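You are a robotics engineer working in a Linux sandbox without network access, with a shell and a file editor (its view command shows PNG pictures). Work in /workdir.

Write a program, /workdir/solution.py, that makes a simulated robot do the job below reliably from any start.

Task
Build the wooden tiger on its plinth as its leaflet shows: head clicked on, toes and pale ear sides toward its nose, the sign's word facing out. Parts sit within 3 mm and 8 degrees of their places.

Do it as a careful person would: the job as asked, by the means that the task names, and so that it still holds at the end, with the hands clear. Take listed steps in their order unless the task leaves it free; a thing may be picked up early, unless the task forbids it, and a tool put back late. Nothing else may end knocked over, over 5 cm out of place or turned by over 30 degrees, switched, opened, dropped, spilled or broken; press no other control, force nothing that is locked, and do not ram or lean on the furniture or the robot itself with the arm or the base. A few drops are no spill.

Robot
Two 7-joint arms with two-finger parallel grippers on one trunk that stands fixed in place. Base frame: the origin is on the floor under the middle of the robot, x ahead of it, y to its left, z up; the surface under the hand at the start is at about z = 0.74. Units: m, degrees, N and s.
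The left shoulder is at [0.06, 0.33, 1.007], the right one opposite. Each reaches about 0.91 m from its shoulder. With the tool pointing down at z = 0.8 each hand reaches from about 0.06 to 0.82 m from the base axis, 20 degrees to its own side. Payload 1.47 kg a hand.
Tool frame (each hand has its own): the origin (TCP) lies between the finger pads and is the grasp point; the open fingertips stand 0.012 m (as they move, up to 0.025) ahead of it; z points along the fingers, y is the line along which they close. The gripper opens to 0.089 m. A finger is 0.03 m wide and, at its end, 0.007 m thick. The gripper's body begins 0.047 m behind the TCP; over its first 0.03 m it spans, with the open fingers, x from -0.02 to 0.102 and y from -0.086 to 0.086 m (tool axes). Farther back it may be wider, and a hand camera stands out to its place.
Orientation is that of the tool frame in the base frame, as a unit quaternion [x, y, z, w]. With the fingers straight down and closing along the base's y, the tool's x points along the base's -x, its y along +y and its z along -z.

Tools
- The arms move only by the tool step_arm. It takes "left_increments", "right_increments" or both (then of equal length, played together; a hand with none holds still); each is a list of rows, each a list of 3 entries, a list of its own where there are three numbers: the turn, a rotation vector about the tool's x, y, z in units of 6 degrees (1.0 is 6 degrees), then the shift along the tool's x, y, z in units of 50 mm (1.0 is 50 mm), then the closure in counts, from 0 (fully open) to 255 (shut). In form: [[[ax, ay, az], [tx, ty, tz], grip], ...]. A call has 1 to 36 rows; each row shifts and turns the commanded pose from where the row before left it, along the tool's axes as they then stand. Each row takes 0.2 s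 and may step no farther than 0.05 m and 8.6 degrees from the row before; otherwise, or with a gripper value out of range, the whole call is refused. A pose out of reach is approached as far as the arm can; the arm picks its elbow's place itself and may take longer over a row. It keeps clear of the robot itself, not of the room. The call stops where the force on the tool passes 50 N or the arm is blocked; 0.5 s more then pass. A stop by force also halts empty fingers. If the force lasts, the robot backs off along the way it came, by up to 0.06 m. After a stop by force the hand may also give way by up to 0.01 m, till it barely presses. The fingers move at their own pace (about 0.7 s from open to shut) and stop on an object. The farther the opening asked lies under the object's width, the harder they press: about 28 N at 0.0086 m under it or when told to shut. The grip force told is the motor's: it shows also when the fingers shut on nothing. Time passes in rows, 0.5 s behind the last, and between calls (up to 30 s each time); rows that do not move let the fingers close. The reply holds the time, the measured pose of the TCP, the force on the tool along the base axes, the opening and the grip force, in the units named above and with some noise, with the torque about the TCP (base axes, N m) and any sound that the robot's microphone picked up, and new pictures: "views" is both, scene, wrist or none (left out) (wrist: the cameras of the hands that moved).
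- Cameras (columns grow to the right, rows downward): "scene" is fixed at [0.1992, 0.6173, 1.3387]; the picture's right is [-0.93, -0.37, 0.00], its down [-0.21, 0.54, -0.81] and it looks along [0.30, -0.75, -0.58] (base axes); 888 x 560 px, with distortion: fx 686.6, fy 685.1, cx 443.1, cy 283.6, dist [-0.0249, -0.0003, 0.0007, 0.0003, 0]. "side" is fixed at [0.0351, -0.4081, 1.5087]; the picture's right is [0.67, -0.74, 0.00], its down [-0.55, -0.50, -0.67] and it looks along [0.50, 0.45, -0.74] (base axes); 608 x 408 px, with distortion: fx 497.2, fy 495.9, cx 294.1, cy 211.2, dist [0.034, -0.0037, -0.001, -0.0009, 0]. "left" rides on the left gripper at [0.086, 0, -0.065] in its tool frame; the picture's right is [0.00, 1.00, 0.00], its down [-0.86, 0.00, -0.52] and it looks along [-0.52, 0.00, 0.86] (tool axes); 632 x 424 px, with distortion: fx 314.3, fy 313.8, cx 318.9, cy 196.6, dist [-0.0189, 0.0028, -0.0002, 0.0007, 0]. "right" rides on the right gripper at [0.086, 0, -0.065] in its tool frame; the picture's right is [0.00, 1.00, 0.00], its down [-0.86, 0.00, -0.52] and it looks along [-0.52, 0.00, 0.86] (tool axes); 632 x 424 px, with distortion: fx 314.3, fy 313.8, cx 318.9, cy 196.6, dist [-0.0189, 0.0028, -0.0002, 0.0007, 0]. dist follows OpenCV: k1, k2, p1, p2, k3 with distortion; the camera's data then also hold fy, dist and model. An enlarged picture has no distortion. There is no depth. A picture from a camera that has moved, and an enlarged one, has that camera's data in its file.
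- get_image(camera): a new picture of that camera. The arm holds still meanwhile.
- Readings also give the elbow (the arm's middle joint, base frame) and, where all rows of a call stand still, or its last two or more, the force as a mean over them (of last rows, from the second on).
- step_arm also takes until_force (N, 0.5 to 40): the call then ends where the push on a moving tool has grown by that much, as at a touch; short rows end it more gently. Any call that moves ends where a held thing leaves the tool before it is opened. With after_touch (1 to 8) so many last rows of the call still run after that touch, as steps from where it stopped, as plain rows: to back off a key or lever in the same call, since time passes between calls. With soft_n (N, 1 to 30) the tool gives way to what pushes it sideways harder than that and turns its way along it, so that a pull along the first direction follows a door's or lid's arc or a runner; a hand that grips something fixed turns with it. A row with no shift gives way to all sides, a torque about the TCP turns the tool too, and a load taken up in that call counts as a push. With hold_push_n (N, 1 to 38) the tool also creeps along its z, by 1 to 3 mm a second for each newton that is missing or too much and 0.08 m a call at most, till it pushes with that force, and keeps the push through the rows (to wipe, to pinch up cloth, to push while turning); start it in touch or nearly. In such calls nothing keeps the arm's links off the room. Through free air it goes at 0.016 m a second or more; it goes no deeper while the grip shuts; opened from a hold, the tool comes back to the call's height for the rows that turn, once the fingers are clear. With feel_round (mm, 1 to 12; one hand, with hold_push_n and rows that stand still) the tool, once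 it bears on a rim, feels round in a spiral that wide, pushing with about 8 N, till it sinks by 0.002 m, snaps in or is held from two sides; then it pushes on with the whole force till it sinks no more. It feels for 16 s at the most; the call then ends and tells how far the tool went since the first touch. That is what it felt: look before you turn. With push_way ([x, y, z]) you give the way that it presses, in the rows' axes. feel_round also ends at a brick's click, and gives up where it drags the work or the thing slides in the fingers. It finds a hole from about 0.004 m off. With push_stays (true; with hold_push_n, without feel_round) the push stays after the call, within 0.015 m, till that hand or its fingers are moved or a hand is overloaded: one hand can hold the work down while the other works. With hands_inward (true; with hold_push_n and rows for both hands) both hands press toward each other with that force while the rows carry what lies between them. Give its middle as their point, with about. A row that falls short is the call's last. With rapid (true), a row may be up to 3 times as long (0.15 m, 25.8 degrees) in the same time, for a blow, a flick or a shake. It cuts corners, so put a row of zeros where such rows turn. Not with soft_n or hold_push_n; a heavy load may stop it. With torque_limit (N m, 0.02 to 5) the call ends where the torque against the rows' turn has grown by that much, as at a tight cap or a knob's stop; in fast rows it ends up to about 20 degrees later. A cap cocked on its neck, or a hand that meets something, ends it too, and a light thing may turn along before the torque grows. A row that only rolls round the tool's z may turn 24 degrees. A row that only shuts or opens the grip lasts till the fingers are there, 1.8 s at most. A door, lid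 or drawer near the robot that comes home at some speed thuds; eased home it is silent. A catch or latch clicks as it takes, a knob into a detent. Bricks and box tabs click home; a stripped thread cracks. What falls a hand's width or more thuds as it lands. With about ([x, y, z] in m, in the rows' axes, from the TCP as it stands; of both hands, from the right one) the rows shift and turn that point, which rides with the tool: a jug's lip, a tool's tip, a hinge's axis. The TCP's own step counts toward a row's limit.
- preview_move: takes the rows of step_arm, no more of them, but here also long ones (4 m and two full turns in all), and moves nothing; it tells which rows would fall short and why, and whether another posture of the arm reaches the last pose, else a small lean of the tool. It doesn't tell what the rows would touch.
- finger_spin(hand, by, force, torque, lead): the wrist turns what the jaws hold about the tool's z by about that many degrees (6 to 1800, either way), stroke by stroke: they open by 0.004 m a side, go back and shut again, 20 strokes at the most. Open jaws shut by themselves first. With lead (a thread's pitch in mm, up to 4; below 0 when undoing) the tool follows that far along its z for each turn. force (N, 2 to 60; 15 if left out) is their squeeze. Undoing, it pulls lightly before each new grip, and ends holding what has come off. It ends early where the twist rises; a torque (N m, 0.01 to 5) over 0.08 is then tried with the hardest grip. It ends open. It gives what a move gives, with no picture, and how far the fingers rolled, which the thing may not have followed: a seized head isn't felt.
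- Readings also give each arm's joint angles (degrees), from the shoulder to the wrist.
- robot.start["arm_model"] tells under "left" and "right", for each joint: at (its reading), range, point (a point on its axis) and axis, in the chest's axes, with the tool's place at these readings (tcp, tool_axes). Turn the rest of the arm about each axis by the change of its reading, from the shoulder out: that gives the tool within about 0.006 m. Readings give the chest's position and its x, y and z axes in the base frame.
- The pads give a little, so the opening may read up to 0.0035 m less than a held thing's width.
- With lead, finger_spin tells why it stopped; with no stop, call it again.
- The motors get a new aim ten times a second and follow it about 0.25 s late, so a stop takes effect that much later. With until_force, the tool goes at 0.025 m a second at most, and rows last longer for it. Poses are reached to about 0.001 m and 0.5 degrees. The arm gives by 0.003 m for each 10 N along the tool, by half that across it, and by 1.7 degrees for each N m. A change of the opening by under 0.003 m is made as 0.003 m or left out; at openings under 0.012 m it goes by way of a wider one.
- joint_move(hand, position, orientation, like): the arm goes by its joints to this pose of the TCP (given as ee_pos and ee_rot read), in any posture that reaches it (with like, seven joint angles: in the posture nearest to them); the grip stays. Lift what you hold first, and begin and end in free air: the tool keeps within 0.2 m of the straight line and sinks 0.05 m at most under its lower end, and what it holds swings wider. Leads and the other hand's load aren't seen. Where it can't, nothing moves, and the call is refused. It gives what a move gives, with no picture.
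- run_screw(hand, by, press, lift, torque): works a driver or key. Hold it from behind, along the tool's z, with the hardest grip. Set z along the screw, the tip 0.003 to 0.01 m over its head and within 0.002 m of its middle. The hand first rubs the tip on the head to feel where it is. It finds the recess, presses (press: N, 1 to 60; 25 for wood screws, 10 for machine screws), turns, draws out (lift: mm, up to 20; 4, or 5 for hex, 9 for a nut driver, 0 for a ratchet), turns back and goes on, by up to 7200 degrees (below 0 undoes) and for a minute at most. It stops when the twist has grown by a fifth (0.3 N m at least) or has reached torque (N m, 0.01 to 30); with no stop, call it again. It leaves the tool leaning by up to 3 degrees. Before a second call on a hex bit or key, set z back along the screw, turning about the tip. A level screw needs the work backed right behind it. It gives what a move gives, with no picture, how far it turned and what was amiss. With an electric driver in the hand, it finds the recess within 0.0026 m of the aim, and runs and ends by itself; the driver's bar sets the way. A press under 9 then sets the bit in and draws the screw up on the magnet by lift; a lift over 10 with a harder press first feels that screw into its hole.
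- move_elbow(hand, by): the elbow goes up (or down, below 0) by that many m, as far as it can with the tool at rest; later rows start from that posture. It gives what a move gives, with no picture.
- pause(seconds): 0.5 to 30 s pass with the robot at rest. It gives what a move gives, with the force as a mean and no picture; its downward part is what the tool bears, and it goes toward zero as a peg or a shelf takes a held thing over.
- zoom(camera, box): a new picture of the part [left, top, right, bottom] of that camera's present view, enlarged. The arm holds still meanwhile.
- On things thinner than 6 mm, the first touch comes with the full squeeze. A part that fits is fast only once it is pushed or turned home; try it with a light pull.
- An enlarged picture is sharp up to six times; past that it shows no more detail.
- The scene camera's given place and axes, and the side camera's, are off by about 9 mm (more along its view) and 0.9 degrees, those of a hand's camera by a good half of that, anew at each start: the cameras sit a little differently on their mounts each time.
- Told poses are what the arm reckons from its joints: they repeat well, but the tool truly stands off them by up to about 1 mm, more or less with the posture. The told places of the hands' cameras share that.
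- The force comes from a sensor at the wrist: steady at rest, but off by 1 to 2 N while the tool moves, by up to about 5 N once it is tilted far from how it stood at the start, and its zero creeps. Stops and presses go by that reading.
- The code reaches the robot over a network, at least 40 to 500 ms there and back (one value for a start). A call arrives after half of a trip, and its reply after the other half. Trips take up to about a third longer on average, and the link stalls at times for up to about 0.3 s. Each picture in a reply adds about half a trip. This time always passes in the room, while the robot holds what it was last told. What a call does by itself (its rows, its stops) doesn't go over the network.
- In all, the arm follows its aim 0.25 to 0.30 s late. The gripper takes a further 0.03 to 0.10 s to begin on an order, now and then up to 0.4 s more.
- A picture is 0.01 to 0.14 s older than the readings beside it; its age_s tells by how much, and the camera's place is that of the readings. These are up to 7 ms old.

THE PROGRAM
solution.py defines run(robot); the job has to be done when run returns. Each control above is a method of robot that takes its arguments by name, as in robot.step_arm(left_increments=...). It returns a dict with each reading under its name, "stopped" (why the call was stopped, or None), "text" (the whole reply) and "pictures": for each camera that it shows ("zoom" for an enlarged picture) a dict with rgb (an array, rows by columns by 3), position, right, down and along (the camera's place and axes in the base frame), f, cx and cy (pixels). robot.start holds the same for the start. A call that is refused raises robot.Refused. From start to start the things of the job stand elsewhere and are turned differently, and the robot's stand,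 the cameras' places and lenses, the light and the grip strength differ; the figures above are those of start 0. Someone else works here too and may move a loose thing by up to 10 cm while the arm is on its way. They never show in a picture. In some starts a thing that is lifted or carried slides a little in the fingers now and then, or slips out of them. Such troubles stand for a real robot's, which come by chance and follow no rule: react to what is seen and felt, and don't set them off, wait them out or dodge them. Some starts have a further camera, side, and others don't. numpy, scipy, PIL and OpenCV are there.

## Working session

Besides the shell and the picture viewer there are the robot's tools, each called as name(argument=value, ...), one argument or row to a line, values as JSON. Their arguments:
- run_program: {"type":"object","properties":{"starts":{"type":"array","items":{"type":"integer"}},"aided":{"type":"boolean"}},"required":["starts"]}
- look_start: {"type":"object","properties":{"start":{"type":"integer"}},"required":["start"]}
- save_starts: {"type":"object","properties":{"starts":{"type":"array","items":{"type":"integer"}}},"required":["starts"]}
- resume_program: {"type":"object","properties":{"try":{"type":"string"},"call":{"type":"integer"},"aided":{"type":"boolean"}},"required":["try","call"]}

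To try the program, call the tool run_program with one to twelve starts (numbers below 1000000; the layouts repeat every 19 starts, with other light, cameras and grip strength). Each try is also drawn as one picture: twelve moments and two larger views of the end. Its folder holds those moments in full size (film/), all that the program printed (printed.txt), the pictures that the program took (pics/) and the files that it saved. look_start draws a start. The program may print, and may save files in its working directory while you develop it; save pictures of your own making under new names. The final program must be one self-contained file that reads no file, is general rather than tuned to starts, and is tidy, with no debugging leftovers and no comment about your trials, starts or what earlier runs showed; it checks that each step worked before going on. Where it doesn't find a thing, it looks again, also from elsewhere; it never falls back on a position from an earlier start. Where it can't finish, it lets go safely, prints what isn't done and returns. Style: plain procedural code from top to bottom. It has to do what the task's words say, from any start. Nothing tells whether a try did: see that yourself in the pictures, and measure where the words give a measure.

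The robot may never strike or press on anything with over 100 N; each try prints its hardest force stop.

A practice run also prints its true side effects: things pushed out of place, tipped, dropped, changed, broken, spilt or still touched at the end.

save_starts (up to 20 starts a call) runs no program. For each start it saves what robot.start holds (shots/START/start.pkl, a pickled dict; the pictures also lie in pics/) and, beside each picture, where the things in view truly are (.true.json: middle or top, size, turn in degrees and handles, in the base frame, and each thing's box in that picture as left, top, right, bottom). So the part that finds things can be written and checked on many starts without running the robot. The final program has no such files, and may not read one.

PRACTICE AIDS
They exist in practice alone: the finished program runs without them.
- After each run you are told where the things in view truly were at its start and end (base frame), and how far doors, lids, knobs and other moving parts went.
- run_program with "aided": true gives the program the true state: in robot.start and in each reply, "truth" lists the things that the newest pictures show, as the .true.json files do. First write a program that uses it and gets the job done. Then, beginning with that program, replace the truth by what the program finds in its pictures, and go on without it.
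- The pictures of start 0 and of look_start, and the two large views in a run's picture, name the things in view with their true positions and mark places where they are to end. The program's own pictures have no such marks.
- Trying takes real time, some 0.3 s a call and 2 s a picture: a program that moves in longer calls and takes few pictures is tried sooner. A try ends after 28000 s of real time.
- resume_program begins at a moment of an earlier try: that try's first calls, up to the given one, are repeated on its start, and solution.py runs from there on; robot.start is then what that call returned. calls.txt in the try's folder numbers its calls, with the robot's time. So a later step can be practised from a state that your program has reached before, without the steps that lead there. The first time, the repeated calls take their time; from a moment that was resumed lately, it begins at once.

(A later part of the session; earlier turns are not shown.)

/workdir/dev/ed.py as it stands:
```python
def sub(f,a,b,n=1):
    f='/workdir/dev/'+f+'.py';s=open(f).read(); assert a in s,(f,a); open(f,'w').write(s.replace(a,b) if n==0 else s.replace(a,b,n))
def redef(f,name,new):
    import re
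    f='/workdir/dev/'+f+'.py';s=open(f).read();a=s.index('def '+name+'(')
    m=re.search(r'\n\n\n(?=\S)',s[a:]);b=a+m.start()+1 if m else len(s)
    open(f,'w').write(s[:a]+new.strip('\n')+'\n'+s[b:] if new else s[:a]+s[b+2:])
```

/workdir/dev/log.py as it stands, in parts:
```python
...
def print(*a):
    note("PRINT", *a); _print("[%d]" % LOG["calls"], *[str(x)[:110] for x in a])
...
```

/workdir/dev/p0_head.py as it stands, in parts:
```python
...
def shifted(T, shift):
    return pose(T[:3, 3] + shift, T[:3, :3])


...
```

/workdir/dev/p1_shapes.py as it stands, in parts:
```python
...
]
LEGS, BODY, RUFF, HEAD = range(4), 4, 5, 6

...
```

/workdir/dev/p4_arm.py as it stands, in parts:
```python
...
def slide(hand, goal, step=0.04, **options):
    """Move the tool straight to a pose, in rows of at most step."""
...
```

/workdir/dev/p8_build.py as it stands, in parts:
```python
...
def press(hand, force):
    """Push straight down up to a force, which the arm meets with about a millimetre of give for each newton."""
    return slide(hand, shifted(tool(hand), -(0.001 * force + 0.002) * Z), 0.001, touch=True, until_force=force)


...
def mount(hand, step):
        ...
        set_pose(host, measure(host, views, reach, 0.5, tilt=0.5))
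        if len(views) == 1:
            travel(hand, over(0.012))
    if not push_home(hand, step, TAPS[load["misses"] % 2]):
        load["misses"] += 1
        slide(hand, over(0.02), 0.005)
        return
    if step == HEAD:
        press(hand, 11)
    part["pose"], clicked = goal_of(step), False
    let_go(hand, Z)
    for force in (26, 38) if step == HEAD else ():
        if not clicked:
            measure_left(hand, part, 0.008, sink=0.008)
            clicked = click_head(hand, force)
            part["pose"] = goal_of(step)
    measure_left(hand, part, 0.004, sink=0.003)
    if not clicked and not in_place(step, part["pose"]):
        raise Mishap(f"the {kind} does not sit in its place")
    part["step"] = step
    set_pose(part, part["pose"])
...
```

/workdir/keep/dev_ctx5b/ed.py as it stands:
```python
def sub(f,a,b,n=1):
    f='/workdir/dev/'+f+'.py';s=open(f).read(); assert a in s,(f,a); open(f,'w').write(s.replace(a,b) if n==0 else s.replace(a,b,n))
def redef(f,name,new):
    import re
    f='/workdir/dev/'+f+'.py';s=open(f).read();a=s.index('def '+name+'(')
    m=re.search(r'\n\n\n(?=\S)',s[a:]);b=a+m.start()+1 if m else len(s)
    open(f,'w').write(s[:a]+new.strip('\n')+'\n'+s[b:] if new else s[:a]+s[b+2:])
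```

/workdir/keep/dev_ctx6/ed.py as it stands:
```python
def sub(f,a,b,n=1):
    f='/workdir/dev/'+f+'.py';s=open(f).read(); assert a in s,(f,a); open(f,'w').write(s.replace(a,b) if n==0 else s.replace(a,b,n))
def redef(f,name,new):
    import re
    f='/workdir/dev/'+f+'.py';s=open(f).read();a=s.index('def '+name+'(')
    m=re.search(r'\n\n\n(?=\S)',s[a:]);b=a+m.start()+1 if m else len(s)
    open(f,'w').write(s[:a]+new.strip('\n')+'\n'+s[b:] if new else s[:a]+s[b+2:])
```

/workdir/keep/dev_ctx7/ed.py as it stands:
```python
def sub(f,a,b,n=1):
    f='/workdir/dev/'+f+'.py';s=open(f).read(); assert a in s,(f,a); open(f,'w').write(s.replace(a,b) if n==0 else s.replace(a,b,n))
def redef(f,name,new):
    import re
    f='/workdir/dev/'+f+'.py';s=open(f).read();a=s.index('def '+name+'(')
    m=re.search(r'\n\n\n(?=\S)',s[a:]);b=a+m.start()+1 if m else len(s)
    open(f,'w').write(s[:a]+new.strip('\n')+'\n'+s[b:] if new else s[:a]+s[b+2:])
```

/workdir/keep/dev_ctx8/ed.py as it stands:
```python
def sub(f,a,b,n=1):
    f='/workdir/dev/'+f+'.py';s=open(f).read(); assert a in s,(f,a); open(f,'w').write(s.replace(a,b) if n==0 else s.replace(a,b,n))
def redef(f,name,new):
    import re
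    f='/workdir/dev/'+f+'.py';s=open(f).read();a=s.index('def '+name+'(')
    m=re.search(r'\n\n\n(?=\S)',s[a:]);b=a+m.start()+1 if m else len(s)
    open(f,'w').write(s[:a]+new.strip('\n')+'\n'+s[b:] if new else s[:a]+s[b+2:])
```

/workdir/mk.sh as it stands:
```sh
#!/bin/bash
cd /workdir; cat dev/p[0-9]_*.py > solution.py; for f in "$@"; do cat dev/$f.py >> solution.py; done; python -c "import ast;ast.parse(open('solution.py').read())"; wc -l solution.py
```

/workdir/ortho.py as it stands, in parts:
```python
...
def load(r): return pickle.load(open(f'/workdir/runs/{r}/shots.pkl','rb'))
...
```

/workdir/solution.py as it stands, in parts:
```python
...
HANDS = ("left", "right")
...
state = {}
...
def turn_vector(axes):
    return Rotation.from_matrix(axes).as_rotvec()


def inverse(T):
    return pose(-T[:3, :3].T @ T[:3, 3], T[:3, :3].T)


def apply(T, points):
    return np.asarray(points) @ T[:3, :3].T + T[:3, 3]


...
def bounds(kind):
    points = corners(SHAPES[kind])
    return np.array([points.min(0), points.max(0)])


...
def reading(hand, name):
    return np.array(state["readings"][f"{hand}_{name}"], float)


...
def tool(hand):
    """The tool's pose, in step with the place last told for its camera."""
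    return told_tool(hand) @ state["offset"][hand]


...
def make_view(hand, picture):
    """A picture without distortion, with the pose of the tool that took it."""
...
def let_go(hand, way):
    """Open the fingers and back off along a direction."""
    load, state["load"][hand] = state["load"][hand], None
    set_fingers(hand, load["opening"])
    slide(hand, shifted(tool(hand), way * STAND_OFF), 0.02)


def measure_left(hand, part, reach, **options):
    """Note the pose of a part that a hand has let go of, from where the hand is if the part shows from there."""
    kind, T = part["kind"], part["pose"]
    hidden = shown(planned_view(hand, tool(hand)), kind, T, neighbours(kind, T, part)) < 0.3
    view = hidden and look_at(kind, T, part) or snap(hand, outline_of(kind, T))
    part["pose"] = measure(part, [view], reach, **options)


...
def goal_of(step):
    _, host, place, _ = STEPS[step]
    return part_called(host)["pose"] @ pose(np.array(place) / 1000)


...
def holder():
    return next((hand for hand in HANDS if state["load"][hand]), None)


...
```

```bash
cd /workdir; export OMP_NUM_THREADS=1 OPENBLAS_NUM_THREADS=1
cat > dev/mkx.py <<'EOF'
import pickle,sys,base64,zlib,subprocess
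run,call,body=sys.argv[1],int(sys.argv[2]),sys.argv[3]
d=pickle.load(open(f'/workdir/runs/{run}/log.pkl','rb'))
v=[v for v in d['views'] if v['call']<=call][-1]
blob=base64.b64encode(zlib.compress(pickle.dumps(v['state']))).decode()
src=''.join(open(f'/workdir/dev/{f}.py').read() for f in 'p0_head p1_shapes p2_hand p3_fit p4_arm p5_look p6_find p6_search p7_plan p8_build'.split())
lens={h:[x for x in d['views'][:12] if x['hand']==h][0] for h in('left','right')}
import cv2
L={h:dict(hand=h,f=x['pic']['f'],cx=x['pic']['cx'],cy=x['pic']['cy']) for h,x in lens.items()}
src+=f'''
import pickle,base64,zlib
def f1(v, n=1): return "(" + " ".join("%.*f" % (n, x) for x in np.ravel(v)) + ")"
def dd(A, B, kind=None):
    m = bounds(kind).mean(0) if kind else np.zeros(3)
    return f1((apply(B, m) - apply(A, m)) * 1e3) + f1(np.degrees(turn_vector(B[:3, :3] @ A[:3, :3].T)))
def run(robot):
    state.update(pickle.loads(zlib.decompress(base64.b64decode("{blob}"))))
    state.update(robot=robot,readings=dict(robot.start),clutter=np.zeros((0,3)))
    state["lens"]={{h:make_view(h,call("get_image",camera=h)["pictures"][h]) for h in HANDS}}
    hand=holder();part=state["load"][hand]["part"];step=9;goal=goal_of(step)
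    def tell(tag): print(tag,dd(np.eye(4),inverse(goal)@tool(hand)@state["load"][hand]["held"],"tail"),f1(reading(hand,"ft_force")@goal[:3,:3]))
    tell("seated")
{body}
    tell("before opening")
    part["pose"]=goal
    let_go(hand,Z)
    measure_left(hand,part,0.004,sink=0.003)
    print("seen",dd(np.eye(4),inverse(goal)@part["pose"],"tail"))
'''
open('/workdir/solution.py','w').write(src)
EOF
python dev/mkx.py 030_start149 384 "    slide(hand, shifted(tool(hand), -0.0015*goal[:3,0]), 0.0005)"; tail -12 solution.py | cut -c1-200
```

```text
    state.update(pickle.loads(zlib.decompress(base64.b64decode("eJzNV3s4VGv7Rk6hKBI6t1XKWSedPIqNckyKxGaGYQ3DTHMQtZ0qxyYdTFJJQkUoW7VLqZfacijtDiolGlI5tKPDRhHfOzO1+76S9Lt+33V9649Zs973Xs973/d6nnc9K0JyzyUN
    state.update(robot=robot,readings=dict(robot.start),clutter=np.zeros((0,3)))
    state["lens"]={h:make_view(h,call("get_image",camera=h)["pictures"][h]) for h in HANDS}
    hand=holder();part=state["load"][hand]["part"];step=9;goal=goal_of(step)
    def tell(tag): print(tag,dd(np.eye(4),inverse(goal)@tool(hand)@state["load"][hand]["held"],"tail"),f1(reading(hand,"ft_force")@goal[:3,:3]))
    tell("seated")
    slide(hand, shifted(tool(hand), -0.0015*goal[:3,0]), 0.0005)
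    tell("before opening")
    part["pose"]=goal
    let_go(hand,Z)
    measure_left(hand,part,0.004,sink=0.003)
    print("seen",dd(np.eye(4),inverse(goal)@part["pose"],"tail"))
```

resume_program(
  try="030_start149",
  call=384,
)

```text
start 149: the program ran to its end; ended at 775 s after 6 calls; force stops 0; side effects: none; picture: runs/032_start149/film.png
truly, at the start (base frame, m): tiger plinth middle [0.509, 0.084, 0.751], turned -1.0 degrees; front leg middle [0.367, 0.295, 0.774], turned 54.0 degrees; front leg middle [0.454, 0.265, 0.774], turned 59.0 degrees; hind leg middle [0.393, 0.225, 0.774], turned 68.0 degrees; hind leg middle [0.375, 0.394, 0.774], turned 72.0 degrees; tiger body middle [0.566, 0.297, 0.779], turned -122.0 degrees; neck ruff middle [0.608, -0.041, 0.747], turned -21.0 degrees; tiger ear middle [0.517, -0.069, 0.763], turned -89.0 degrees; tiger ear middle [0.517, -0.119, 0.763], turned -89.0 degrees; tiger tail middle [0.589, -0.21, 0.747], turned -108.0 degrees; name sign middle [0.464, -0.125, 0.761], turned -89.0 degrees; tiger head middle [0.321, -0.148, 0.763], turned 126.0 degrees; tiger leaflet middle [0.764, 0.156, 0.873], turned -93.0 degrees; leaf sprig middle [0.375, -0.29, 0.795], turned -90.0 degrees; leaf sprig middle [0.435, -0.29, 0.795], turned -90.0 degrees; short rose stem middle [0.495, -0.29, 0.812], turned -90.0 degrees
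truly, at the end (base frame, m): tiger plinth middle [0.51, 0.084, 0.751], turned -1.0 degrees; front leg middle [0.454, 0.083, 0.788], turned -1.0 degrees; front leg middle [0.454, 0.117, 0.788], turned -1.0 degrees; hind leg middle [0.552, 0.116, 0.788], turned -1.0 degrees; hind leg middle [0.551, 0.081, 0.788], turned -1.0 degrees; tiger body middle [0.511, 0.099, 0.851], turned -1.0 degrees; neck ruff middle [0.463, 0.1, 0.871], turned -160.0 degrees; tiger ear middle [0.467, 0.115, 0.931], turned -1.0 degrees; tiger ear middle [0.467, 0.084, 0.931], turned -1.0 degrees; tiger tail middle [0.575, 0.098, 0.896], turned -1.0 degrees; name sign middle [0.464, -0.125, 0.761], turned -89.0 degrees; tiger head middle [0.456, 0.099, 0.902], turned -1.0 degrees; tiger leaflet middle [0.764, 0.156, 0.873], turned -93.0 degrees; parts stand middle [0.492, -0.124, 0.748], turned -89.0 degrees; moss block middle [0.335, -0.54, 0.758], turned -90.0 degrees; light switch rocker middle [0.885, 0.3, 1.193], turned to 7.0 degrees (shut -7.0, open 7.0)
truly, parts that move: light switch rocker turns from -7 (shut) to 7 (open) degrees: 7 at the start, 7 to 7 on the way, 7 at the end
seated (-0.8 -0.3 1.3)(0.1 0.0 -0.1) (-0.8 0.5 1.4)
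before opening (-1.8 0.5 1.6)(0.0 -0.3 0.0) (1.2 0.1 0.2)
seen (-0.6 0.6 -0.0)(-0.2 0.8 0.1)
```

```bash
cd /workdir/dev; export OMP_NUM_THREADS=1 OPENBLAS_NUM_THREADS=1; PYTHONPATH=. python - <<'EOF'
from ed import *
sub('p1_shapes','LEGS, BODY, RUFF, HEAD = range(4), 4, 5, 6','LEGS, BODY, RUFF, HEAD, TAIL = range(4), 4, 5, 6, 9')
sub('p8_build','''        press(hand, 11)
    part["pose"], clicked''','''        press(hand, 11)
    if step == TAIL:
        # The tail is heavy at the back, and stays upright only with its peg against the front of the hole.
        slide(hand, shifted(tool(hand), -0.0015 * goal_of(step)[:3, 0]), 0.0005)
    part["pose"], clicked''')
EOF
cd ..; ./mk.sh log
```

```text
2375 solution.py
```

run_program(
  starts=[159,160,161,162,163,164],
)

```text
start 159: the program ran to its end; ended at 770 s after 403 calls; force stops 0; side effects: none; picture: runs/033_start159/film.png
truly, at the start (base frame, m): tiger plinth middle [0.368, -0.071, 0.751], turned 86.0 degrees; front leg middle [0.443, 0.078, 0.774], turned 16.0 degrees; front leg middle [0.524, 0.128, 0.774], turned -147.0 degrees; hind leg middle [0.382, 0.252, 0.774], turned 6.0 degrees; hind leg middle [0.373, 0.137, 0.774], turned 162.0 degrees; tiger body middle [0.558, 0.254, 0.779], turned 152.0 degrees; neck ruff middle [0.348, -0.27, 0.747], turned 95.0 degrees; tiger ear middle [0.525, -0.113, 0.763], turned -80.0 degrees; tiger ear middle [0.534, -0.162, 0.763], turned -80.0 degrees; tiger tail middle [0.52, -0.27, 0.747], turned -85.0 degrees; name sign middle [0.483, -0.176, 0.761], turned -80.0 degrees; tiger head middle [0.493, -0.01, 0.763], turned -122.0 degrees; long rose stem middle [0.555, -0.389, 0.832], turned -90.0 degrees; long rose stem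 middle [0.556, -0.449, 0.832], turned -90.0 degrees; short rose stem middle [0.495, -0.39, 0.812], turned -90.0 degrees; short rose stem middle [0.495, -0.45, 0.812], turned -90.0 degrees
truly, at the end (base frame, m): tiger plinth middle [0.368, -0.071, 0.751], turned 86.0 degrees; front leg middle [0.367, -0.127, 0.788], turned 86.0 degrees; front leg middle [0.332, -0.125, 0.788], turned 86.0 degrees; hind leg middle [0.374, -0.03, 0.788], turned 86.0 degrees; hind leg middle [0.34, -0.028, 0.788], turned 86.0 degrees; tiger body middle [0.354, -0.071, 0.851], turned 86.0 degrees; neck ruff middle [0.351, -0.119, 0.871], turned 170.0 degrees; tiger ear middle [0.366, -0.115, 0.931], turned 86.0 degrees; tiger ear middle [0.335, -0.113, 0.931], turned 83.0 degrees; tiger tail middle [0.358, -0.004, 0.896], turned 86.0 degrees; name sign middle [0.408, -0.074, 0.771], turned 86.0 degrees; tiger head middle [0.35, -0.125, 0.902], turned 86.0 degrees; leaf sprig middle [0.375, -0.39, 0.795], turned -90.0 degrees; leaf sprig middle [0.435, -0.45, 0.795], turned -90.0 degrees; leaf sprig middle [0.435, -0.39, 0.795], turned -90.0 degrees; short rose stem middle [0.495, -0.45, 0.812], turned -90.0 degrees
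[403] The tiger is built.
built 11 calls 403 cpu 135 MB 360

start 160: the program ran to its end; ended at 945 s after 465 calls; force stops 0; side effects: none; picture: runs/033_start160/film.png
truly, at the start (base frame, m): tiger plinth middle [0.412, 0.13, 0.751], turned -84.0 degrees; front leg middle [0.37, 0.293, 0.774], turned 72.0 degrees; front leg middle [0.341, 0.407, 0.774], turned 169.0 degrees; hind leg middle [0.52, 0.085, 0.774], turned -136.0 degrees; hind leg middle [0.282, 0.102, 0.774], turned 136.0 degrees; tiger body middle [0.457, 0.374, 0.779], turned 1.0 degrees; neck ruff middle [0.326, -0.039, 0.747], turned 171.0 degrees; tiger ear middle [0.537, -0.092, 0.763], turned -102.0 degrees; tiger ear middle [0.527, -0.141, 0.763], turned -102.0 degrees; tiger tail middle [0.23, -0.027, 0.747], turned 129.0 degrees; name sign middle [0.474, -0.134, 0.761], turned -102.0 degrees; tiger head middle [0.304, -0.147, 0.763], turned -178.0 degrees; long rose stem middle [0.505, -0.289, 0.832], turned -90.0 degrees; short rose stem middle [0.445, -0.29, 0.812], turned -90.0 degrees; parts stand middle [0.501, -0.14, 0.748], turned -102.0 degrees; leaf sprig middle [0.385, -0.29, 0.795], turned -90.0 degrees
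truly, at the end (base frame, m): tiger plinth middle [0.412, 0.13, 0.751], turned -84.0 degrees; front leg middle [0.439, 0.188, 0.788], turned -84.0 degrees; front leg middle [0.405, 0.185, 0.788], turned -84.0 degrees; hind leg middle [0.449, 0.091, 0.788], turned -84.0 degrees; hind leg middle [0.415, 0.088, 0.788], turned -84.0 degrees; tiger body middle [0.428, 0.131, 0.851], turned -85.0 degrees; neck ruff middle [0.424, 0.179, 0.871], turned -92.0 degrees; tiger ear middle [0.409, 0.172, 0.931], turned -85.0 degrees; tiger ear middle [0.439, 0.176, 0.931], turned -84.0 degrees; tiger tail middle [0.434, 0.066, 0.896], turned -85.0 degrees; name sign middle [0.373, 0.125, 0.771], turned -84.0 degrees; tiger head middle [0.423, 0.185, 0.902], turned -84.0 degrees; leaf sprig middle [0.385, -0.35, 0.795], turned -90.0 degrees; moss block middle [0.285, -0.54, 0.758], turned -90.0 degrees; leaf sprig middle [0.325, -0.29, 0.795], turned -90.0 degrees; short rose stem middle [0.445, -0.35, 0.812], turned -90.0 degrees
truly, parts that move: light switch rocker turns from -7 (shut) to 7 (open) degrees: 7 at the start, 7 to 7 on the way, 7 at the end
[93] Taking stock, since the front leg slipped out of the fingers.
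[465] The tiger is built.
built 11 calls 465 cpu 198 MB 357

start 161: the program ran to its end; ended at 2852 s after 839 calls; force stops 0; side effects: none; picture: runs/033_start161/film.png
truly, at the start (base frame, m): tiger plinth middle [0.438, 0.012, 0.751], turned -90.0 degrees; front leg middle [0.393, 0.175, 0.774], turned -105.0 degrees; front leg middle [0.333, 0.005, 0.774], turned -83.0 degrees; hind leg middle [0.3, 0.235, 0.774], turned -1.0 degrees; hind leg middle [0.54, 0.035, 0.774], turned -143.0 degrees; tiger body middle [0.482, 0.256, 0.779], turned -6.0 degrees; neck ruff middle [0.623, -0.203, 0.747], turned -86.0 degrees; tiger ear middle [0.521, -0.156, 0.763], turned -82.0 degrees; tiger ear middle [0.527, -0.206, 0.763], turned -82.0 degrees; tiger tail middle [0.548, -0.054, 0.748], turned -18.0 degrees; name sign middle [0.475, -0.218, 0.761], turned -82.0 degrees; tiger head middle [0.32, -0.088, 0.763], turned -76.0 degrees; long rose stem middle [0.556, -0.388, 0.832], turned -90.0 degrees; short rose stem middle [0.495, -0.39, 0.812], turned -90.0 degrees; leaf sprig middle [0.435, -0.39, 0.795], turned -90.0 degrees; parts stand middle [0.503, -0.214, 0.748], turned -82.0 degrees
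truly, at the end (base frame, m): tiger plinth middle [0.439, 0.013, 0.751], turned -90.0 degrees; front leg middle [0.437, 0.069, 0.788], turned -90.0 degrees; front leg middle [0.471, 0.069, 0.788], turned -90.0 degrees; hind leg middle [0.437, -0.028, 0.788], turned -90.0 degrees; hind leg middle [0.471, -0.028, 0.788], turned -90.0 degrees; tiger body middle [0.455, 0.014, 0.851], turned -90.0 degrees; neck ruff middle [0.454, 0.062, 0.871], turned -22.0 degrees; tiger ear middle [0.47, 0.058, 0.931], turned -88.0 degrees; tiger ear middle [0.439, 0.057, 0.931], turned -89.0 degrees; tiger tail middle [0.455, -0.052, 0.896], turned -90.0 degrees; name sign middle [0.399, 0.012, 0.771], turned -90.0 degrees; tiger head middle [0.454, 0.069, 0.902], turned -89.0 degrees; leaf sprig middle [0.375, -0.39, 0.795], turned -90.0 degrees; leaf sprig middle [0.435, -0.45, 0.795], turned -90.0 degrees; leaf sprig middle [0.435, -0.39, 0.795], turned -90.0 degrees; short rose stem middle [0.495, -0.45, 0.812], turned -90.0 degrees
[487] Taking stock, since a move was refused: it found no way there; nothing moved.
[835] The tiger is built.
built 11 calls 835 cpu 1508 MB 445

start 162: the program ran to its end; ended at 650 s after 395 calls; force stops 0; side effects: none; picture: runs/033_start162/film.png
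truly, at the start (base frame, m): tiger plinth middle [0.531, 0.007, 0.751], turned 117.0 degrees; front leg middle [0.414, 0.25, 0.774], turned 123.0 degrees; front leg middle [0.34, -0.077, 0.774], turned 149.0 degrees; hind leg middle [0.36, 0.19, 0.774], turned -8.0 degrees; hind leg middle [0.332, 0.036, 0.774], turned 3.0 degrees; tiger body middle [0.54, 0.213, 0.779], turned 89.0 degrees; neck ruff middle [0.374, -0.179, 0.747], turned -23.0 degrees; tiger ear middle [0.537, -0.153, 0.763], turned -89.0 degrees; tiger ear middle [0.538, -0.203, 0.763], turned -89.0 degrees; tiger tail middle [0.642, -0.239, 0.747], turned -149.0 degrees; name sign middle [0.485, -0.209, 0.761], turned -89.0 degrees; tiger head middle [0.375, -0.273, 0.763], turned -38.0 degrees; long rose stem middle [0.556, -0.388, 0.832], turned -90.0 degrees; short rose stem middle [0.495, -0.39, 0.812], turned -90.0 degrees; leaf sprig middle [0.435, -0.39, 0.795], turned -90.0 degrees; leaf sprig middle [0.375, -0.39, 0.795], turned -90.0 degrees
truly, at the end (base frame, m): tiger plinth middle [0.531, 0.007, 0.751], turned 117.0 degrees; front leg middle [0.559, -0.041, 0.788], turned 117.0 degrees; front leg middle [0.529, -0.057, 0.788], turned 117.0 degrees; hind leg middle [0.515, 0.045, 0.788], turned 117.0 degrees; hind leg middle [0.485, 0.029, 0.788], turned 117.0 degrees; tiger body middle [0.519, 0.0, 0.851], turned 117.0 degrees; neck ruff middle [0.542, -0.042, 0.871], turned -27.0 degrees; tiger ear middle [0.525, -0.046, 0.931], turned 117.0 degrees; tiger ear middle [0.553, -0.031, 0.931], turned 117.0 degrees; tiger tail middle [0.49, 0.058, 0.896], turned 117.0 degrees; name sign middle [0.567, 0.026, 0.771], turned 117.0 degrees; tiger head middle [0.544, -0.049,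 0.902], turned 116.0 degrees; leaf sprig middle [0.375, -0.39, 0.795], turned -90.0 degrees; leaf sprig middle [0.435, -0.45, 0.795], turned -90.0 degrees; leaf sprig middle [0.435, -0.39, 0.795], turned -90.0 degrees; short rose stem middle [0.495, -0.45, 0.812], turned -90.0 degrees
[395] The tiger is built.
built 11 calls 395 cpu 129 MB 360

start 163: the program ran to its end; ended at 714 s after 406 calls; force stops 0; side effects: none; picture: runs/033_start163/film.png
truly, at the start (base frame, m): tiger plinth middle [0.477, 0.067, 0.751], turned -159.0 degrees; front leg middle [0.368, 0.2, 0.774], turned 67.0 degrees; front leg middle [0.376, 0.288, 0.774], turned 61.0 degrees; hind leg middle [0.319, 0.172, 0.774], turned 89.0 degrees; hind leg middle [0.267, 0.325, 0.774], turned -50.0 degrees; tiger body middle [0.492, 0.296, 0.779], turned -57.0 degrees; neck ruff middle [0.28, 0.052, 0.747], turned -30.0 degrees; tiger ear middle [0.468, -0.085, 0.763], turned -89.0 degrees; tiger ear middle [0.469, -0.135, 0.763], turned -89.0 degrees; tiger tail middle [0.558, -0.153, 0.747], turned -130.0 degrees; name sign middle [0.416, -0.142, 0.761], turned -89.0 degrees; tiger head middle [0.282, -0.048, 0.763], turned 16.0 degrees; long rose stem middle [0.505, -0.338, 0.832], turned -90.0 degrees; short rose stem middle [0.445, -0.34, 0.812], turned -90.0 degrees; leaf sprig middle [0.385, -0.34, 0.795], turned -90.0 degrees; parts stand middle [0.444, -0.141, 0.748], turned -89.0 degrees
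truly, at the end (base frame, m): tiger plinth middle [0.477, 0.068, 0.751], turned -159.0 degrees; front leg middle [0.541, 0.059, 0.788], turned -159.0 degrees; front leg middle [0.529, 0.091, 0.788], turned -159.0 degrees; hind leg middle [0.451, 0.023, 0.788], turned -159.0 degrees; hind leg middle [0.439, 0.055, 0.788], turned -159.0 degrees; tiger body middle [0.484, 0.055, 0.851], turned -159.0 degrees; neck ruff middle [0.529, 0.072, 0.871], turned 165.0 degrees; tiger ear middle [0.53, 0.057, 0.931], turned -158.0 degrees; tiger ear middle [0.519, 0.086, 0.931], turned -159.0 degrees; tiger tail middle [0.423, 0.031, 0.896], turned -158.0 degrees; name sign middle [0.463, 0.105, 0.771], turned -159.0 degrees; tiger head middle [0.535, 0.075, 0.902], turned -159.0 degrees; leaf sprig middle [0.385, -0.4, 0.795], turned -90.0 degrees; leaf sprig middle [0.325, -0.34, 0.795], turned -90.0 degrees; short rose stem middle [0.445, -0.4, 0.812], turned -90.0 degrees; leaf sprig middle [0.385, -0.34, 0.795], turned -90.0 degrees
truly, parts that move: light switch rocker turns from -7 (shut) to 7 (open) degrees: 7 at the start, 7 to 7 on the way, 7 at the end
[406] The tiger is built.
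built 11 calls 406 cpu 145 MB 359

start 164: the program ran to its end; ended at 691 s after 404 calls; force stops 0; side effects: none; picture: runs/033_start164/film.png
truly, at the start (base frame, m): tiger plinth middle [0.464, 0.014, 0.751], turned 121.0 degrees; front leg middle [0.295, 0.208, 0.774], turned 67.0 degrees; front leg middle [0.453, 0.168, 0.774], turned 171.0 degrees; hind leg middle [0.357, -0.156, 0.774], turned 32.0 degrees; hind leg middle [0.392, 0.188, 0.774], turned 39.0 degrees; tiger body middle [0.485, 0.274, 0.779], turned -75.0 degrees; neck ruff middle [0.295, 0.126, 0.747], turned 162.0 degrees; tiger ear middle [0.48, -0.145, 0.763], turned -82.0 degrees; tiger ear middle [0.487, -0.195, 0.763], turned -82.0 degrees; tiger tail middle [0.276, -0.2, 0.748], turned 118.0 degrees; name sign middle [0.435, -0.207, 0.761], turned -82.0 degrees; tiger head middle [0.272, -0.03, 0.763], turned 129.0 degrees; long rose stem middle [0.506, -0.388, 0.832], turned -90.0 degrees; short rose stem middle [0.445, -0.39, 0.812], turned -90.0 degrees; leaf sprig middle [0.385, -0.39, 0.795], turned -90.0 degrees; parts stand middle [0.463, -0.203, 0.748], turned -82.0 degrees
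truly, at the end (base frame, m): tiger plinth middle [0.464, 0.014, 0.751], turned 121.0 degrees; front leg middle [0.495, -0.033, 0.788], turned 121.0 degrees; front leg middle [0.466, -0.05, 0.788], turned 121.0 degrees; hind leg middle [0.416, 0.034, 0.788], turned 121.0 degrees; hind leg middle [0.446, 0.051, 0.788], turned 121.0 degrees; tiger body middle [0.452, 0.007, 0.851], turned 121.0 degrees; neck ruff middle [0.477, -0.034, 0.871], turned -35.0 degrees; tiger ear middle [0.488, -0.023, 0.931], turned 120.0 degrees; tiger ear middle [0.462, -0.039, 0.931], turned 121.0 degrees; tiger tail middle [0.418, 0.064, 0.896], turned 121.0 degrees; name sign middle [0.499, 0.035, 0.771], turned 121.0 degrees; tiger head middle [0.481, -0.04, 0.902], turned 121.0 degrees; leaf sprig middle [0.325, -0.39, 0.795], turned -90.0 degrees; leaf sprig middle [0.385, -0.45, 0.795], turned -90.0 degrees; leaf sprig middle [0.385, -0.39, 0.795], turned -90.0 degrees; short rose stem middle [0.445, -0.45, 0.812], turned -90.0 degrees
[404] The tiger is built.
built 11 calls 404 cpu 146 MB 356
```

```bash
cd /workdir; for s in 159 160 161 162 163 164; do echo == $s; grep -h -E "pushed tail|MOUNTED 9|MOUNTED 4|take .* tail" runs/033_start$s/log.txt | cut -c1-190; done; echo; grep -n -E "take |PASS|passed|SET ASIDE|PRINT|REFUSED|MOUNTED|plan " runs/033_start161/log.txt | cut -c1-220 | sed -n 20,200p
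```

```text
== 159
[181 348s] MOUNTED 4 body (-0.7 -0.3 0.3)(-0.0 0.1 0.1)
[295 554s] take right tail (24 22 87) slant 2 cost 3.5
[316 619s] take left tail (4 21 13) slant 0 cost 0.5
[330 646s] take right tail (17 0 81) slant 47 cost 0.0
[354 686s]   pushed tail (0.2 -0.5 -0.1)(-0.0 0.2 -0.3)
[358 690s] MOUNTED 9 tail (2.1 0.4 1.2)(-0.2 3.4 1.6)
== 160
[251 548s] MOUNTED 4 body (1.5 0.0 0.4)(0.4 -0.0 -0.3)
[378 775s] take right tail (4 -21 13) slant 7 cost 0.5
[392 814s] take left tail (17 0 81) slant 47 cost 0.0
[420 859s]   pushed tail (0.1 0.3 0.4)(-0.0 -0.0 0.1)
[424 864s] MOUNTED 9 tail (-0.5 0.2 -0.5)(0.1 0.9 0.8)
== 161
[363 1345s] MOUNTED 4 body (0.6 0.6 0.4)(0.1 -0.2 0.3)
[754 2687s] take right tail (6 22 11) slant 24 cost 2.0
[770 2741s] take left tail (17 0 81) slant 60 cost 0.0
[794 2780s]   pushed tail (0.3 0.3 0.3)(-0.0 0.1 -0.1)
[798 2784s] MOUNTED 9 tail (0.3 -0.4 1.0)(0.3 1.9 0.5)
== 162
[189 304s] MOUNTED 4 body (-0.0 -0.2 0.3)(0.0 -0.2 -0.1)
[309 497s] take right tail (4 21 13) slant 1 cost 0.5
[323 534s] take left tail (17 0 81) slant 48 cost 0.0
[350 569s]   pushed tail (0.4 0.2 1.0)(-0.2 -0.1 -0.1)
[354 573s] MOUNTED 9 tail (-0.9 -0.8 0.4)(-0.2 0.4 -0.6)
== 163
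[197 363s] MOUNTED 4 body (-0.3 0.2 0.4)(0.1 -0.0 -0.2)
[307 540s] take right tail (4 22 21) slant 3 cost 1.0
[321 584s] take left tail (17 0 81) slant 48 cost 0.0
[349 623s]   pushed tail (0.0 -0.5 1.0)(0.1 -0.0 -0.2)
[353 627s] MOUNTED 9 tail (-0.5 -0.3 0.8)(-0.0 1.3 0.4)
== 164
[193 316s] MOUNTED 4 body (-0.1 -0.2 0.3)(-0.1 -0.0 0.0)
[316 508s] take left tail (4 21 13) slant 1 cost 0.5
[329 557s] take right tail (17 0 81) slant 48 cost 0.0
[353 591s]   pushed tail (-0.0 0.9 1.1)(-0.5 -0.3 -0.0)
[357 595s] MOUNTED 9 tail (2.4 0.5 1.0)(-0.1 3.6 1.0)

167:[486 1865s] REFUSED joint_move {'hand': 'right', 'position': [0.20345738703064772, -0.3714595656872833, 0.9441035419663365], 'like': [-23.538638482386567, -76.66631389293215, 5.073586932730974, 168.73091720168392, 4.
168:[487 1867s] REFUSED joint_move {'hand': 'right', 'position': [0.20345738703064772, -0.3714595656872833, 0.9441035419663365], 'like': [-23.538638482386567, -76.66631389293215, 5.073586932730974, 168.73091720168392, 4.
169:[487 1867s] PRINT Taking stock, since a move was refused: it found no way there; nothing moved.
207:[636 2475s]   plan ruff 1.6 cpu 2
208:[636 2475s] take right ruff (0 0 26) slant 1 cost 0.4
222:[665 2552s] MOUNTED 5 ruff (-0.8 0.6 1.7)(0.2 0.0 -2.1)
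223:[665 2552s]   plan head 0.0 cpu 0
224:[665 2552s] take right head (-0 0 38) slant 0 cost 0.0
241:[700 2609s] MOUNTED 6 head (-1.3 0.8 0.1)(0.0 -0.1 0.8)
242:[700 2609s]   plan ear 0.2 cpu 0
243:[700 2609s]   plan ear 0.2 cpu 0
244:[700 2609s] take right ear (0 0 44) slant 1 cost 0.2
257:[728 2649s] MOUNTED 7 ear (-0.1 1.6 1.5)(0.4 -0.3 0.8)
258:[728 2649s]   plan ear 0.2 cpu 0
259:[728 2649s] take right ear (0 0 44) slant 1 cost 0.2
272:[754 2687s] MOUNTED 8 ear (0.2 0.0 -0.4)(0.0 -0.7 -0.2)
273:[754 2687s]   plan tail 9.3 cpu 19
274:[754 2687s] take right tail (6 22 11) slant 24 cost 2.0
279:[765 2722s] PASS right
282:[770 2741s] take left tail (17 0 81) slant 60 cost 0.0
286:[780 2755s]   passed True
295:[798 2784s] MOUNTED 9 tail (0.3 -0.4 1.0)(0.3 1.9 0.5)
296:[798 2784s]   plan sign 3.4 cpu 5
297:[800 2794s] take right sign (0 -4 40) slant 15 cost 0.4
310:[827 2839s] MOUNTED 10 sign (0.0 -0.3 0.1)(-0.4 -0.0 -0.1)
316:[835 2852s] PRINT The tiger is built.
```

```bash
cd /workdir; sed -n 60,206p runs/033_start161/log.txt | cut -c1-260
```

```text
[227 1143s]   measure plinth [96] (-0.8 1.7 0.6)(-0.2 -0.0 -0.1) 0.90 912 
[231 1147s]   in hand [97] (-0.0 0.0 0.0)(-0.0 0.0 0.0) 0.80 x2
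[232 1147s]   measure plinth [98, 96] (0.4 -0.2 0.7)(-0.2 -0.5 0.1) 0.95 910 
[232 1147s] push front leg home (470.0 63.3 817.7)
[237 1157s]     l {'until_f': 4} rel (-0.1 -0.6 1.0) F (-0.4 -0.6 1.1) (0.06 -0.11 0.00) gap 0.0212 TOUCH 
[238 1159s]     l {'until_f': 8} rel (0.2 -0.7 1.0) F (-0.3 -0.6 1.3) (0.08 -0.09 0.00) gap 0.0212 TOUCH 
[238 1159s]   pushed front leg (0.2 -0.7 1.0)(0.2 0.1 0.1)
[241 1161s]   measure front leg [99] (-0.2 -0.8 1.0)(-0.1 -0.4 0.3) 0.97 691 
[241 1161s] MOUNTED 0 front leg (0.8 -0.2 1.0)(0.4 -0.1 0.3)
[241 1161s]   plan front leg 0.0 cpu 1
[241 1161s] take left front leg (6 -0 64) slant 0 cost 0.0
[244 1166s]   measure front leg [100] (-0.3 0.2 0.8)(-0.6 -0.1 0.3) 0.97 852 
[247 1170s]   measure front leg [100, 101] (0.3 -0.2 0.8)(0.1 0.2 -0.1) 0.98 714 
[249 1174s]   gap 21.2 of 21.6
[251 1177s]   low way (0 13 14 14 14 15) off (-0.3 -0.8 0.6)(0.0 0.0 0.0)
[255 1181s]   in hand [102] (-0.7 0.0 0.3)(0.2 0.2 -0.0) 0.87 x2
[256 1181s]   measure plinth [103] (0.7 -0.3 0.7)(0.2 -0.7 0.0) 0.81 1405 
[260 1186s]   in hand [104] (-0.2 -0.0 0.3)(-0.0 0.1 -0.0) 0.86 x2
[261 1186s]   measure plinth [105, 103] (-0.2 -0.1 0.1)(0.1 -0.1 -0.1) 0.82 1403 
[261 1186s] push front leg home (436.3 63.2 819.4)
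[266 1196s]     l {'until_f': 4} rel (0.0 0.0 -0.2) F (-0.5 -0.5 1.2) (0.11 -0.09 0.00) gap 0.0212 TOUCH 
[266 1196s]   pushed front leg (0.0 0.0 -0.2)(0.0 -0.0 -0.0)
[269 1199s]   measure front leg [106] (0.3 -0.7 -0.4)(0.1 -0.1 0.4) 0.92 633 
[269 1199s] MOUNTED 1 front leg (0.7 0.3 -0.4)(0.1 0.1 0.4)
[269 1199s]   plan hind leg 0.1 cpu 2
[269 1199s]   plan hind leg 0.0 cpu 2
[269 1199s] take left hind leg (6 0 61) slant 0 cost 0.0
[272 1206s]   measure hind leg [107] (0.4 -0.4 0.1)(-0.4 -0.2 0.0) 0.95 996 
[275 1211s]   measure hind leg [107, 108] (0.2 -0.1 0.7)(0.0 0.2 -0.1) 0.95 941 
[277 1214s]   gap 27.6 of 28.0
[279 1217s]   low way (0 0 0 0) off (0.5 0.7 -0.5)(0.0 0.0 0.0)
[283 1221s]   in hand [109] (-0.8 0.0 0.4)(0.1 0.3 -0.3) 0.90 x2
[284 1221s]   measure plinth [110] (-0.5 0.2 -0.5)(0.3 0.1 -0.1) 0.87 1452 
[288 1226s]   in hand [111] (0.0 0.0 -0.0)(0.0 0.0 0.0) 0.89 x2
[289 1226s]   measure plinth [112, 110] (-0.1 0.0 -0.1)(0.0 0.0 0.0) 0.88 1452 
[289 1226s] push hind leg home (470.6 -32.2 816.1)
[294 1236s]     l {'until_f': 4} rel (-0.0 -0.0 0.1) F (-0.4 -0.8 1.2) (0.10 -0.06 0.01) gap 0.0276 TOUCH 
[294 1236s]   pushed hind leg (-0.0 -0.0 0.1)(0.0 -0.4 -0.1)
[297 1239s]   measure hind leg [113] (0.6 -0.3 0.2)(-0.0 -0.0 0.1) 0.93 909 
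[297 1239s] MOUNTED 2 hind leg (0.3 0.6 0.1)(0.0 -0.0 0.1)
[297 1239s]   plan hind leg 0.1 cpu 1
[299 1245s] take right hind leg (6 0 61) slant 0 cost 0.0
[303 1251s]   measure hind leg [114] (0.2 -1.5 -0.8)(-0.1 0.2 0.1) 0.96 1117 
[306 1256s]   measure hind leg [114, 115] (0.0 -0.2 -0.5)(0.1 0.0 0.0) 0.97 1025 
[308 1259s]   gap 27.6 of 28.0
[310 1265s]   low way (0 0 0 0 0 0 0 7 19 19 19 31 51 73) off (0.7 -0.4 0.1)(-0.1 0.1 0.2)
[314 1270s]   in hand [116] (0.3 -0.1 -0.1)(0.6 -0.3 0.0) 0.92 x2
[315 1270s]   measure plinth [117] (0.8 -1.1 -1.2)(-0.0 0.0 0.0) 0.86 1956 
[319 1275s]   in hand [118] (-0.1 -0.0 0.1)(0.0 0.1 -0.2) 0.91 x2
[320 1275s]   measure plinth [119, 117] (-0.1 -0.1 -0.3)(0.1 0.1 -0.0) 0.86 1940 
[320 1275s] push hind leg home (435.9 -34.1 812.9)
[325 1283s]     r {'until_f': 4} rel (0.1 0.6 7.5) F (0.8 0.3 0.2) (-0.05 0.01 0.01) gap 0.0276 TOUCH 
[329 1291s]     r {'until_f': 4} rel (0.6 -0.7 0.5) F (0.2 0.6 0.4) (-0.10 0.00 0.01) gap 0.0276 TOUCH 
[329 1291s]   pushed hind leg (0.6 -0.7 0.5)(-0.0 0.2 0.0)
[332 1293s]   measure hind leg [120] (0.1 -0.4 0.2)(-0.2 -0.1 -0.2) 0.93 986 
[332 1293s] MOUNTED 3 hind leg (0.4 0.1 0.2)(0.1 -0.2 -0.2)
[332 1293s]   plan body 0.4 cpu 1
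[335 1300s] take left body (-0 0 44) slant 0 cost 0.0
[338 1304s]   measure body [121] (-0.2 -0.7 0.2)(-0.2 -0.0 0.0) 0.84 1045 
[341 1309s]   measure body [121, 122] (0.2 -0.1 0.6)(-0.2 -0.3 -0.0) 0.80 1357 
[342 1311s]   gap 56.0 of 56.0
[344 1317s]   low way (0 0 0 12 32 53 71 78 78 78 78 78 78 70) off (-0.8 0.8 2.6)(-0.2 -0.2 -0.0)
[348 1323s]   in hand [123] (-0.6 -0.1 0.4)(0.1 -0.5 -0.0) 0.90 x2
[349 1323s]   measure plinth [124] (-0.8 1.0 0.7)(-0.3 0.2 -0.1) 0.89 1489 
[353 1329s]   in hand [125] (0.0 -0.0 0.0)(-0.0 0.0 -0.0) 0.90 x2
[354 1329s]   measure plinth [126, 124] (0.2 -0.1 0.2)(-0.0 -0.0 0.0) 0.87 1482 
[354 1329s] push body home (452.8 13.1 855.2)
[359 1340s]     l {'until_f': 4} rel (0.2 -0.1 1.0) F (-0.4 -0.7 -0.9) (0.11 -0.09 0.00) gap 0.056 TOUCH 
[360 1342s]     l {'until_f': 8} rel (0.4 -0.1 0.9) F (-0.4 -0.6 0.5) (0.13 -0.08 0.00) gap 0.056 TOUCH 
[360 1342s]   pushed body (0.4 -0.1 0.9)(-0.2 0.2 0.4)
[363 1345s]   measure body [127] (0.6 -0.6 0.4)(-0.2 -0.1 0.3) 0.91 1044 
[363 1345s] MOUNTED 4 body (0.6 0.6 0.4)(0.1 -0.2 0.3)
[364 1345s]   confirm body 4 [128] (-0.0 0.0 0.1)(-0.0 -0.2 -0.0) 0.90/1040 0.69/970 0.67/443 0.66/446 
[386 1389s]   confirm plinth None [137] (1.9 -1.2 -1.4)(0.4 -0.9 0.4) 0.80/1448 0.43/1278 
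[388 1393s]   confirm stand None [138] (0.5 -0.0 1.1)(-0.0 -0.4 -0.2) 0.96/733 0.82/789 
[389 1393s]   confirm head None [139] (-0.2 -1.3 -0.7)(-0.4 0.0 0.1) 0.95/613 
[390 1393s]   confirm ear None [140] (-1.2 -0.9 0.4)(-0.8 -0.1 1.9) 0.91/286 1.00/144 
[391 1393s]   confirm ear None [141] (-0.1 -1.0 0.1)(0.3 0.2 0.2) 0.86/265 1.00/132 
[393 1398s]   confirm tail None [142] (-0.7 0.1 0.5)(0.5 -1.6 -0.1) 0.96/400 
[395 1402s]   confirm sign None [143] (-0.2 0.1 0.4)(0.2 -0.1 0.1) 0.94/601 0.94/602 
[397 1405s]   confirm body 4 [144] (-0.2 0.6 -0.4)(-0.2 1.1 -0.3) 0.89/1578 0.69/1581 0.64/847 0.63/847 
[399 1410s] search (390 155 757) r 39 [145] False ['ruff 0.55'] []
[404 1437s] search (240 -428 745) r 35 [146, 147] False ['ruff 0.55', 'ruff 0.34'] []
[410 1480s] search (541 44 772) r 61 [148, 149] False ['ruff 0.57', 'ruff 0.22'] []
[412 1508s] search (335 7 758) r 54 [150] False ['ruff 0.51'] []
[414 1518s] search (356 32 788) r 15 [151] False ['ruff 0.34'] []
[416 1530s] search (497 -171 760) r 60 [152] False ['ruff 0.53'] []
[423 1560s] search (509 -260 761) r 60 [153, 154] False ['ruff 0.62', 'ruff 0.45'] []
[425 1593s] search (439 57 760) r 60 [155] False ['ruff -0.10'] []
[427 1604s] search (440 -33 760) r 60 [156] False ['ruff -0.08'] []
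[429 1620s] identify ruff [157] 24 (248 -421 745) yaw -110 0.12 333  rejected
[432 1628s] identify ruff [158] 23 (761 -449 745) yaw 52 0.17 315  rejected
[434 1638s] identify ruff [159] 22 (799 -49 745) yaw 143 0.20 329  rejected
[457 1692s]   confirm plinth None [168] (0.0 -0.3 0.0)(-0.0 0.0 -0.0) 0.83/1450 0.44/1303 
[459 1696s]   confirm stand None [169] (0.0 -0.0 -0.3)(0.0 -0.0 -0.0) 0.96/762 0.82/791 
[461 1704s] search (850 -147 759) r 42 [170] False ['ruff 0.47'] []
[463 1716s] search (680 -460 745) r 35 [171] False ['ruff 0.53'] []
[465 1732s] search (560 -356 777) r 29 [172] False ['ruff 0.47'] []
[467 1744s] search (830 -436 747) r 31 [173] False ['ruff 0.45'] []
[470 1761s] search (337 7 759) r 52 [174] False ['ruff 0.49'] []
[476 1790s] search (497 -171 760) r 60 [175, 176] False ['ruff 0.62', 'ruff 0.37'] []
[478 1815s] search (509 -260 760) r 60 [177] False ['ruff 0.47'] []
[480 1830s] search (439 56 760) r 60 [178] False ['ruff -0.04'] []
[482 1840s] search (440 -34 760) r 60 [179] False ['ruff -0.04'] []
[484 1857s] identify ruff [180] 22 (687 -462 746) yaw 161 0.26 309  rejected
[484 1857s] REFUSED joint_move {'hand': 'right', 'position': [0.20345738703064772, -0.3714595656872833, 0.9441035419663365], 'like': [-23.538638482386567, -76.66631389293215, 5.073586932730974, 168.73091720168392, 4.934122239433371, 87.88934588940567, 157.4768
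[485 1863s] REFUSED joint_move {'hand': 'right', 'position': [0.20345738703064772, -0.3714595656872833, 0.9441035419663365], 'like': [-23.538638482386567, -76.66631389293215, 5.073586932730974, 168.73091720168392, 4.934122239433371, 87.88934588940567, 157.4768
[486 1865s] REFUSED joint_move {'hand': 'right', 'position': [0.20345738703064772, -0.3714595656872833, 0.9441035419663365], 'like': [-23.538638482386567, -76.66631389293215, 5.073586932730974, 168.73091720168392, 4.934122239433371, 87.88934588940567, 157.4768
[487 1867s] REFUSED joint_move {'hand': 'right', 'position': [0.20345738703064772, -0.3714595656872833, 0.9441035419663365], 'like': [-23.538638482386567, -76.66631389293215, 5.073586932730974, 168.73091720168392, 4.934122239433371, 87.88934588940567, 157.4768
[487 1867s] PRINT Taking stock, since a move was refused: it found no way there; nothing moved.
[510 1914s]   confirm plinth None [189] (0.0 0.0 -0.3)(-0.0 0.2 -0.0) 0.85/1447 0.45/1345 
[512 1918s]   confirm stand None [190] (0.3 0.8 0.9)(0.2 0.2 0.1) 0.91/650 0.75/701 
[513 1918s]   confirm head None [191] (0.3 0.4 -0.2)(-0.1 -0.0 -0.1) 0.98/532 
[515 1922s]   confirm ear None [192] (-0.2 1.2 0.5)(0.3 -0.4 -0.5) 0.91/213 0.94/110 
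[516 1922s]   confirm ear None [193] (-0.1 0.7 0.1)(-0.1 -0.5 0.2) 0.88/209 1.00/106 
[518 1925s]   confirm tail None [194] (0.1 0.1 0.2)(0.0 -0.3 -0.0) 0.97/391 
[520 1928s]   confirm sign None [195] (-0.6 1.0 0.9)(0.1 -0.1 -0.1) 0.97/499 0.97/500 
[522 1931s]   confirm body 4 [196] (-0.6 0.5 0.2)(0.3 -0.0 0.0) 0.91/1074 0.69/1100 0.71/514 0.72/511 
[524 1936s] search (390 155 756) r 40 [197] False ['ruff 0.44'] []
[527 1949s] search (240 -428 745) r 35 [198] False ['ruff 0.39'] []
[530 1962s] search (541 45 773) r 60 [199] False ['ruff -0.10'] []
[532 1974s] search (335 7 758) r 54 [200] False ['ruff 0.41'] []
[536 2001s] search (356 32 788) r 15 [201, 202] False ['ruff 0.67', 'ruff 0.47'] []
[540 2043s] search (497 -170 761) r 60 [203, 204] False ['ruff 0.58', 'ruff 0.41'] []
[544 2081s] search (509 -259 761) r 60 [205, 206] False ['ruff 0.69', 'ruff 0.19'] []
[546 2107s] search (439 56 760) r 60 [207] False ['ruff -0.06'] []
[548 2117s] search (440 -34 760) r 60 [208] False ['ruff -0.10'] []
[550 2132s] identify ruff [209] 22 (249 -422 746) yaw -110 0.15 330  rejected
[552 2138s] identify ruff [210] 23 (758 -447 745) yaw -172 0.28 324  rejected
[554 2149s] identify ruff [211] 23 (795 -40 746) yaw -53 0.27 332  rejected
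[577 2201s]   confirm plinth None [220] (-0.2 0.1 0.2)(-0.0 -0.1 0.0) 0.82/1444 0.44/1362 
[579 2208s]   confirm stand None [221] (0.1 -0.0 -0.7)(0.3 -0.2 0.0) 0.96/718 0.80/778 
[581 2213s] search (851 -147 757) r 40 [222] False ['ruff 0.39'] []
[585 2237s] search (680 -460 745) r 35 [223, 224] False ['ruff 0.57', 'ruff 0.33'] []
[587 2262s] search (814 -436 754) r 70 [225] False ['ruff 0.55'] []
[589 2272s] search (561 -356 777) r 29 [226] False ['ruff 0.47'] []
[593 2297s] search (337 7 759) r 52 [227, 228] False ['ruff 0.76', 'ruff 0.25'] []
[595 2321s] search (497 -170 761) r 60 [229] False ['ruff 0.35'] []
[597 2331s] search (509 -259 760) r 60 [230] False ['ruff 0.47'] []
[599 2344s] search (439 57 760) r 60 [231] False ['ruff -0.10'] []
[603 2369s] search (440 -33 760) r 60 [232, 233] False ['ruff 0.75', 'ruff 0.49'] []
[605 2397s] identify ruff [234] 23 (688 -452 747) yaw -171 0.32 336  rejected
[607 2403s] identify ruff [235] 23 (128 -476 746) yaw 61 0.09 316  rejected
[608 2403s] identify ruff [236] 24 (236 -365 745) yaw -49 0.08 313  rejected
[630 2452s]   confirm plinth None [245] (-0.0 0.1 -0.2)(-0.0 -0.0 0.0) 0.81/1444 0.44/1363 
[632 2456s]   confirm stand None [246] (-0.2 -0.6 0.2)(-0.4 -0.1 0.0) 0.92/715 0.79/794 
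[636 2475s] search (620 -226 784) r 43 [247, 248] True ['ruff 0.80', 'ruff 0.86'] [('ruff', '(623 -203 746)', '(-0.02 0.01 1.00)')]
```

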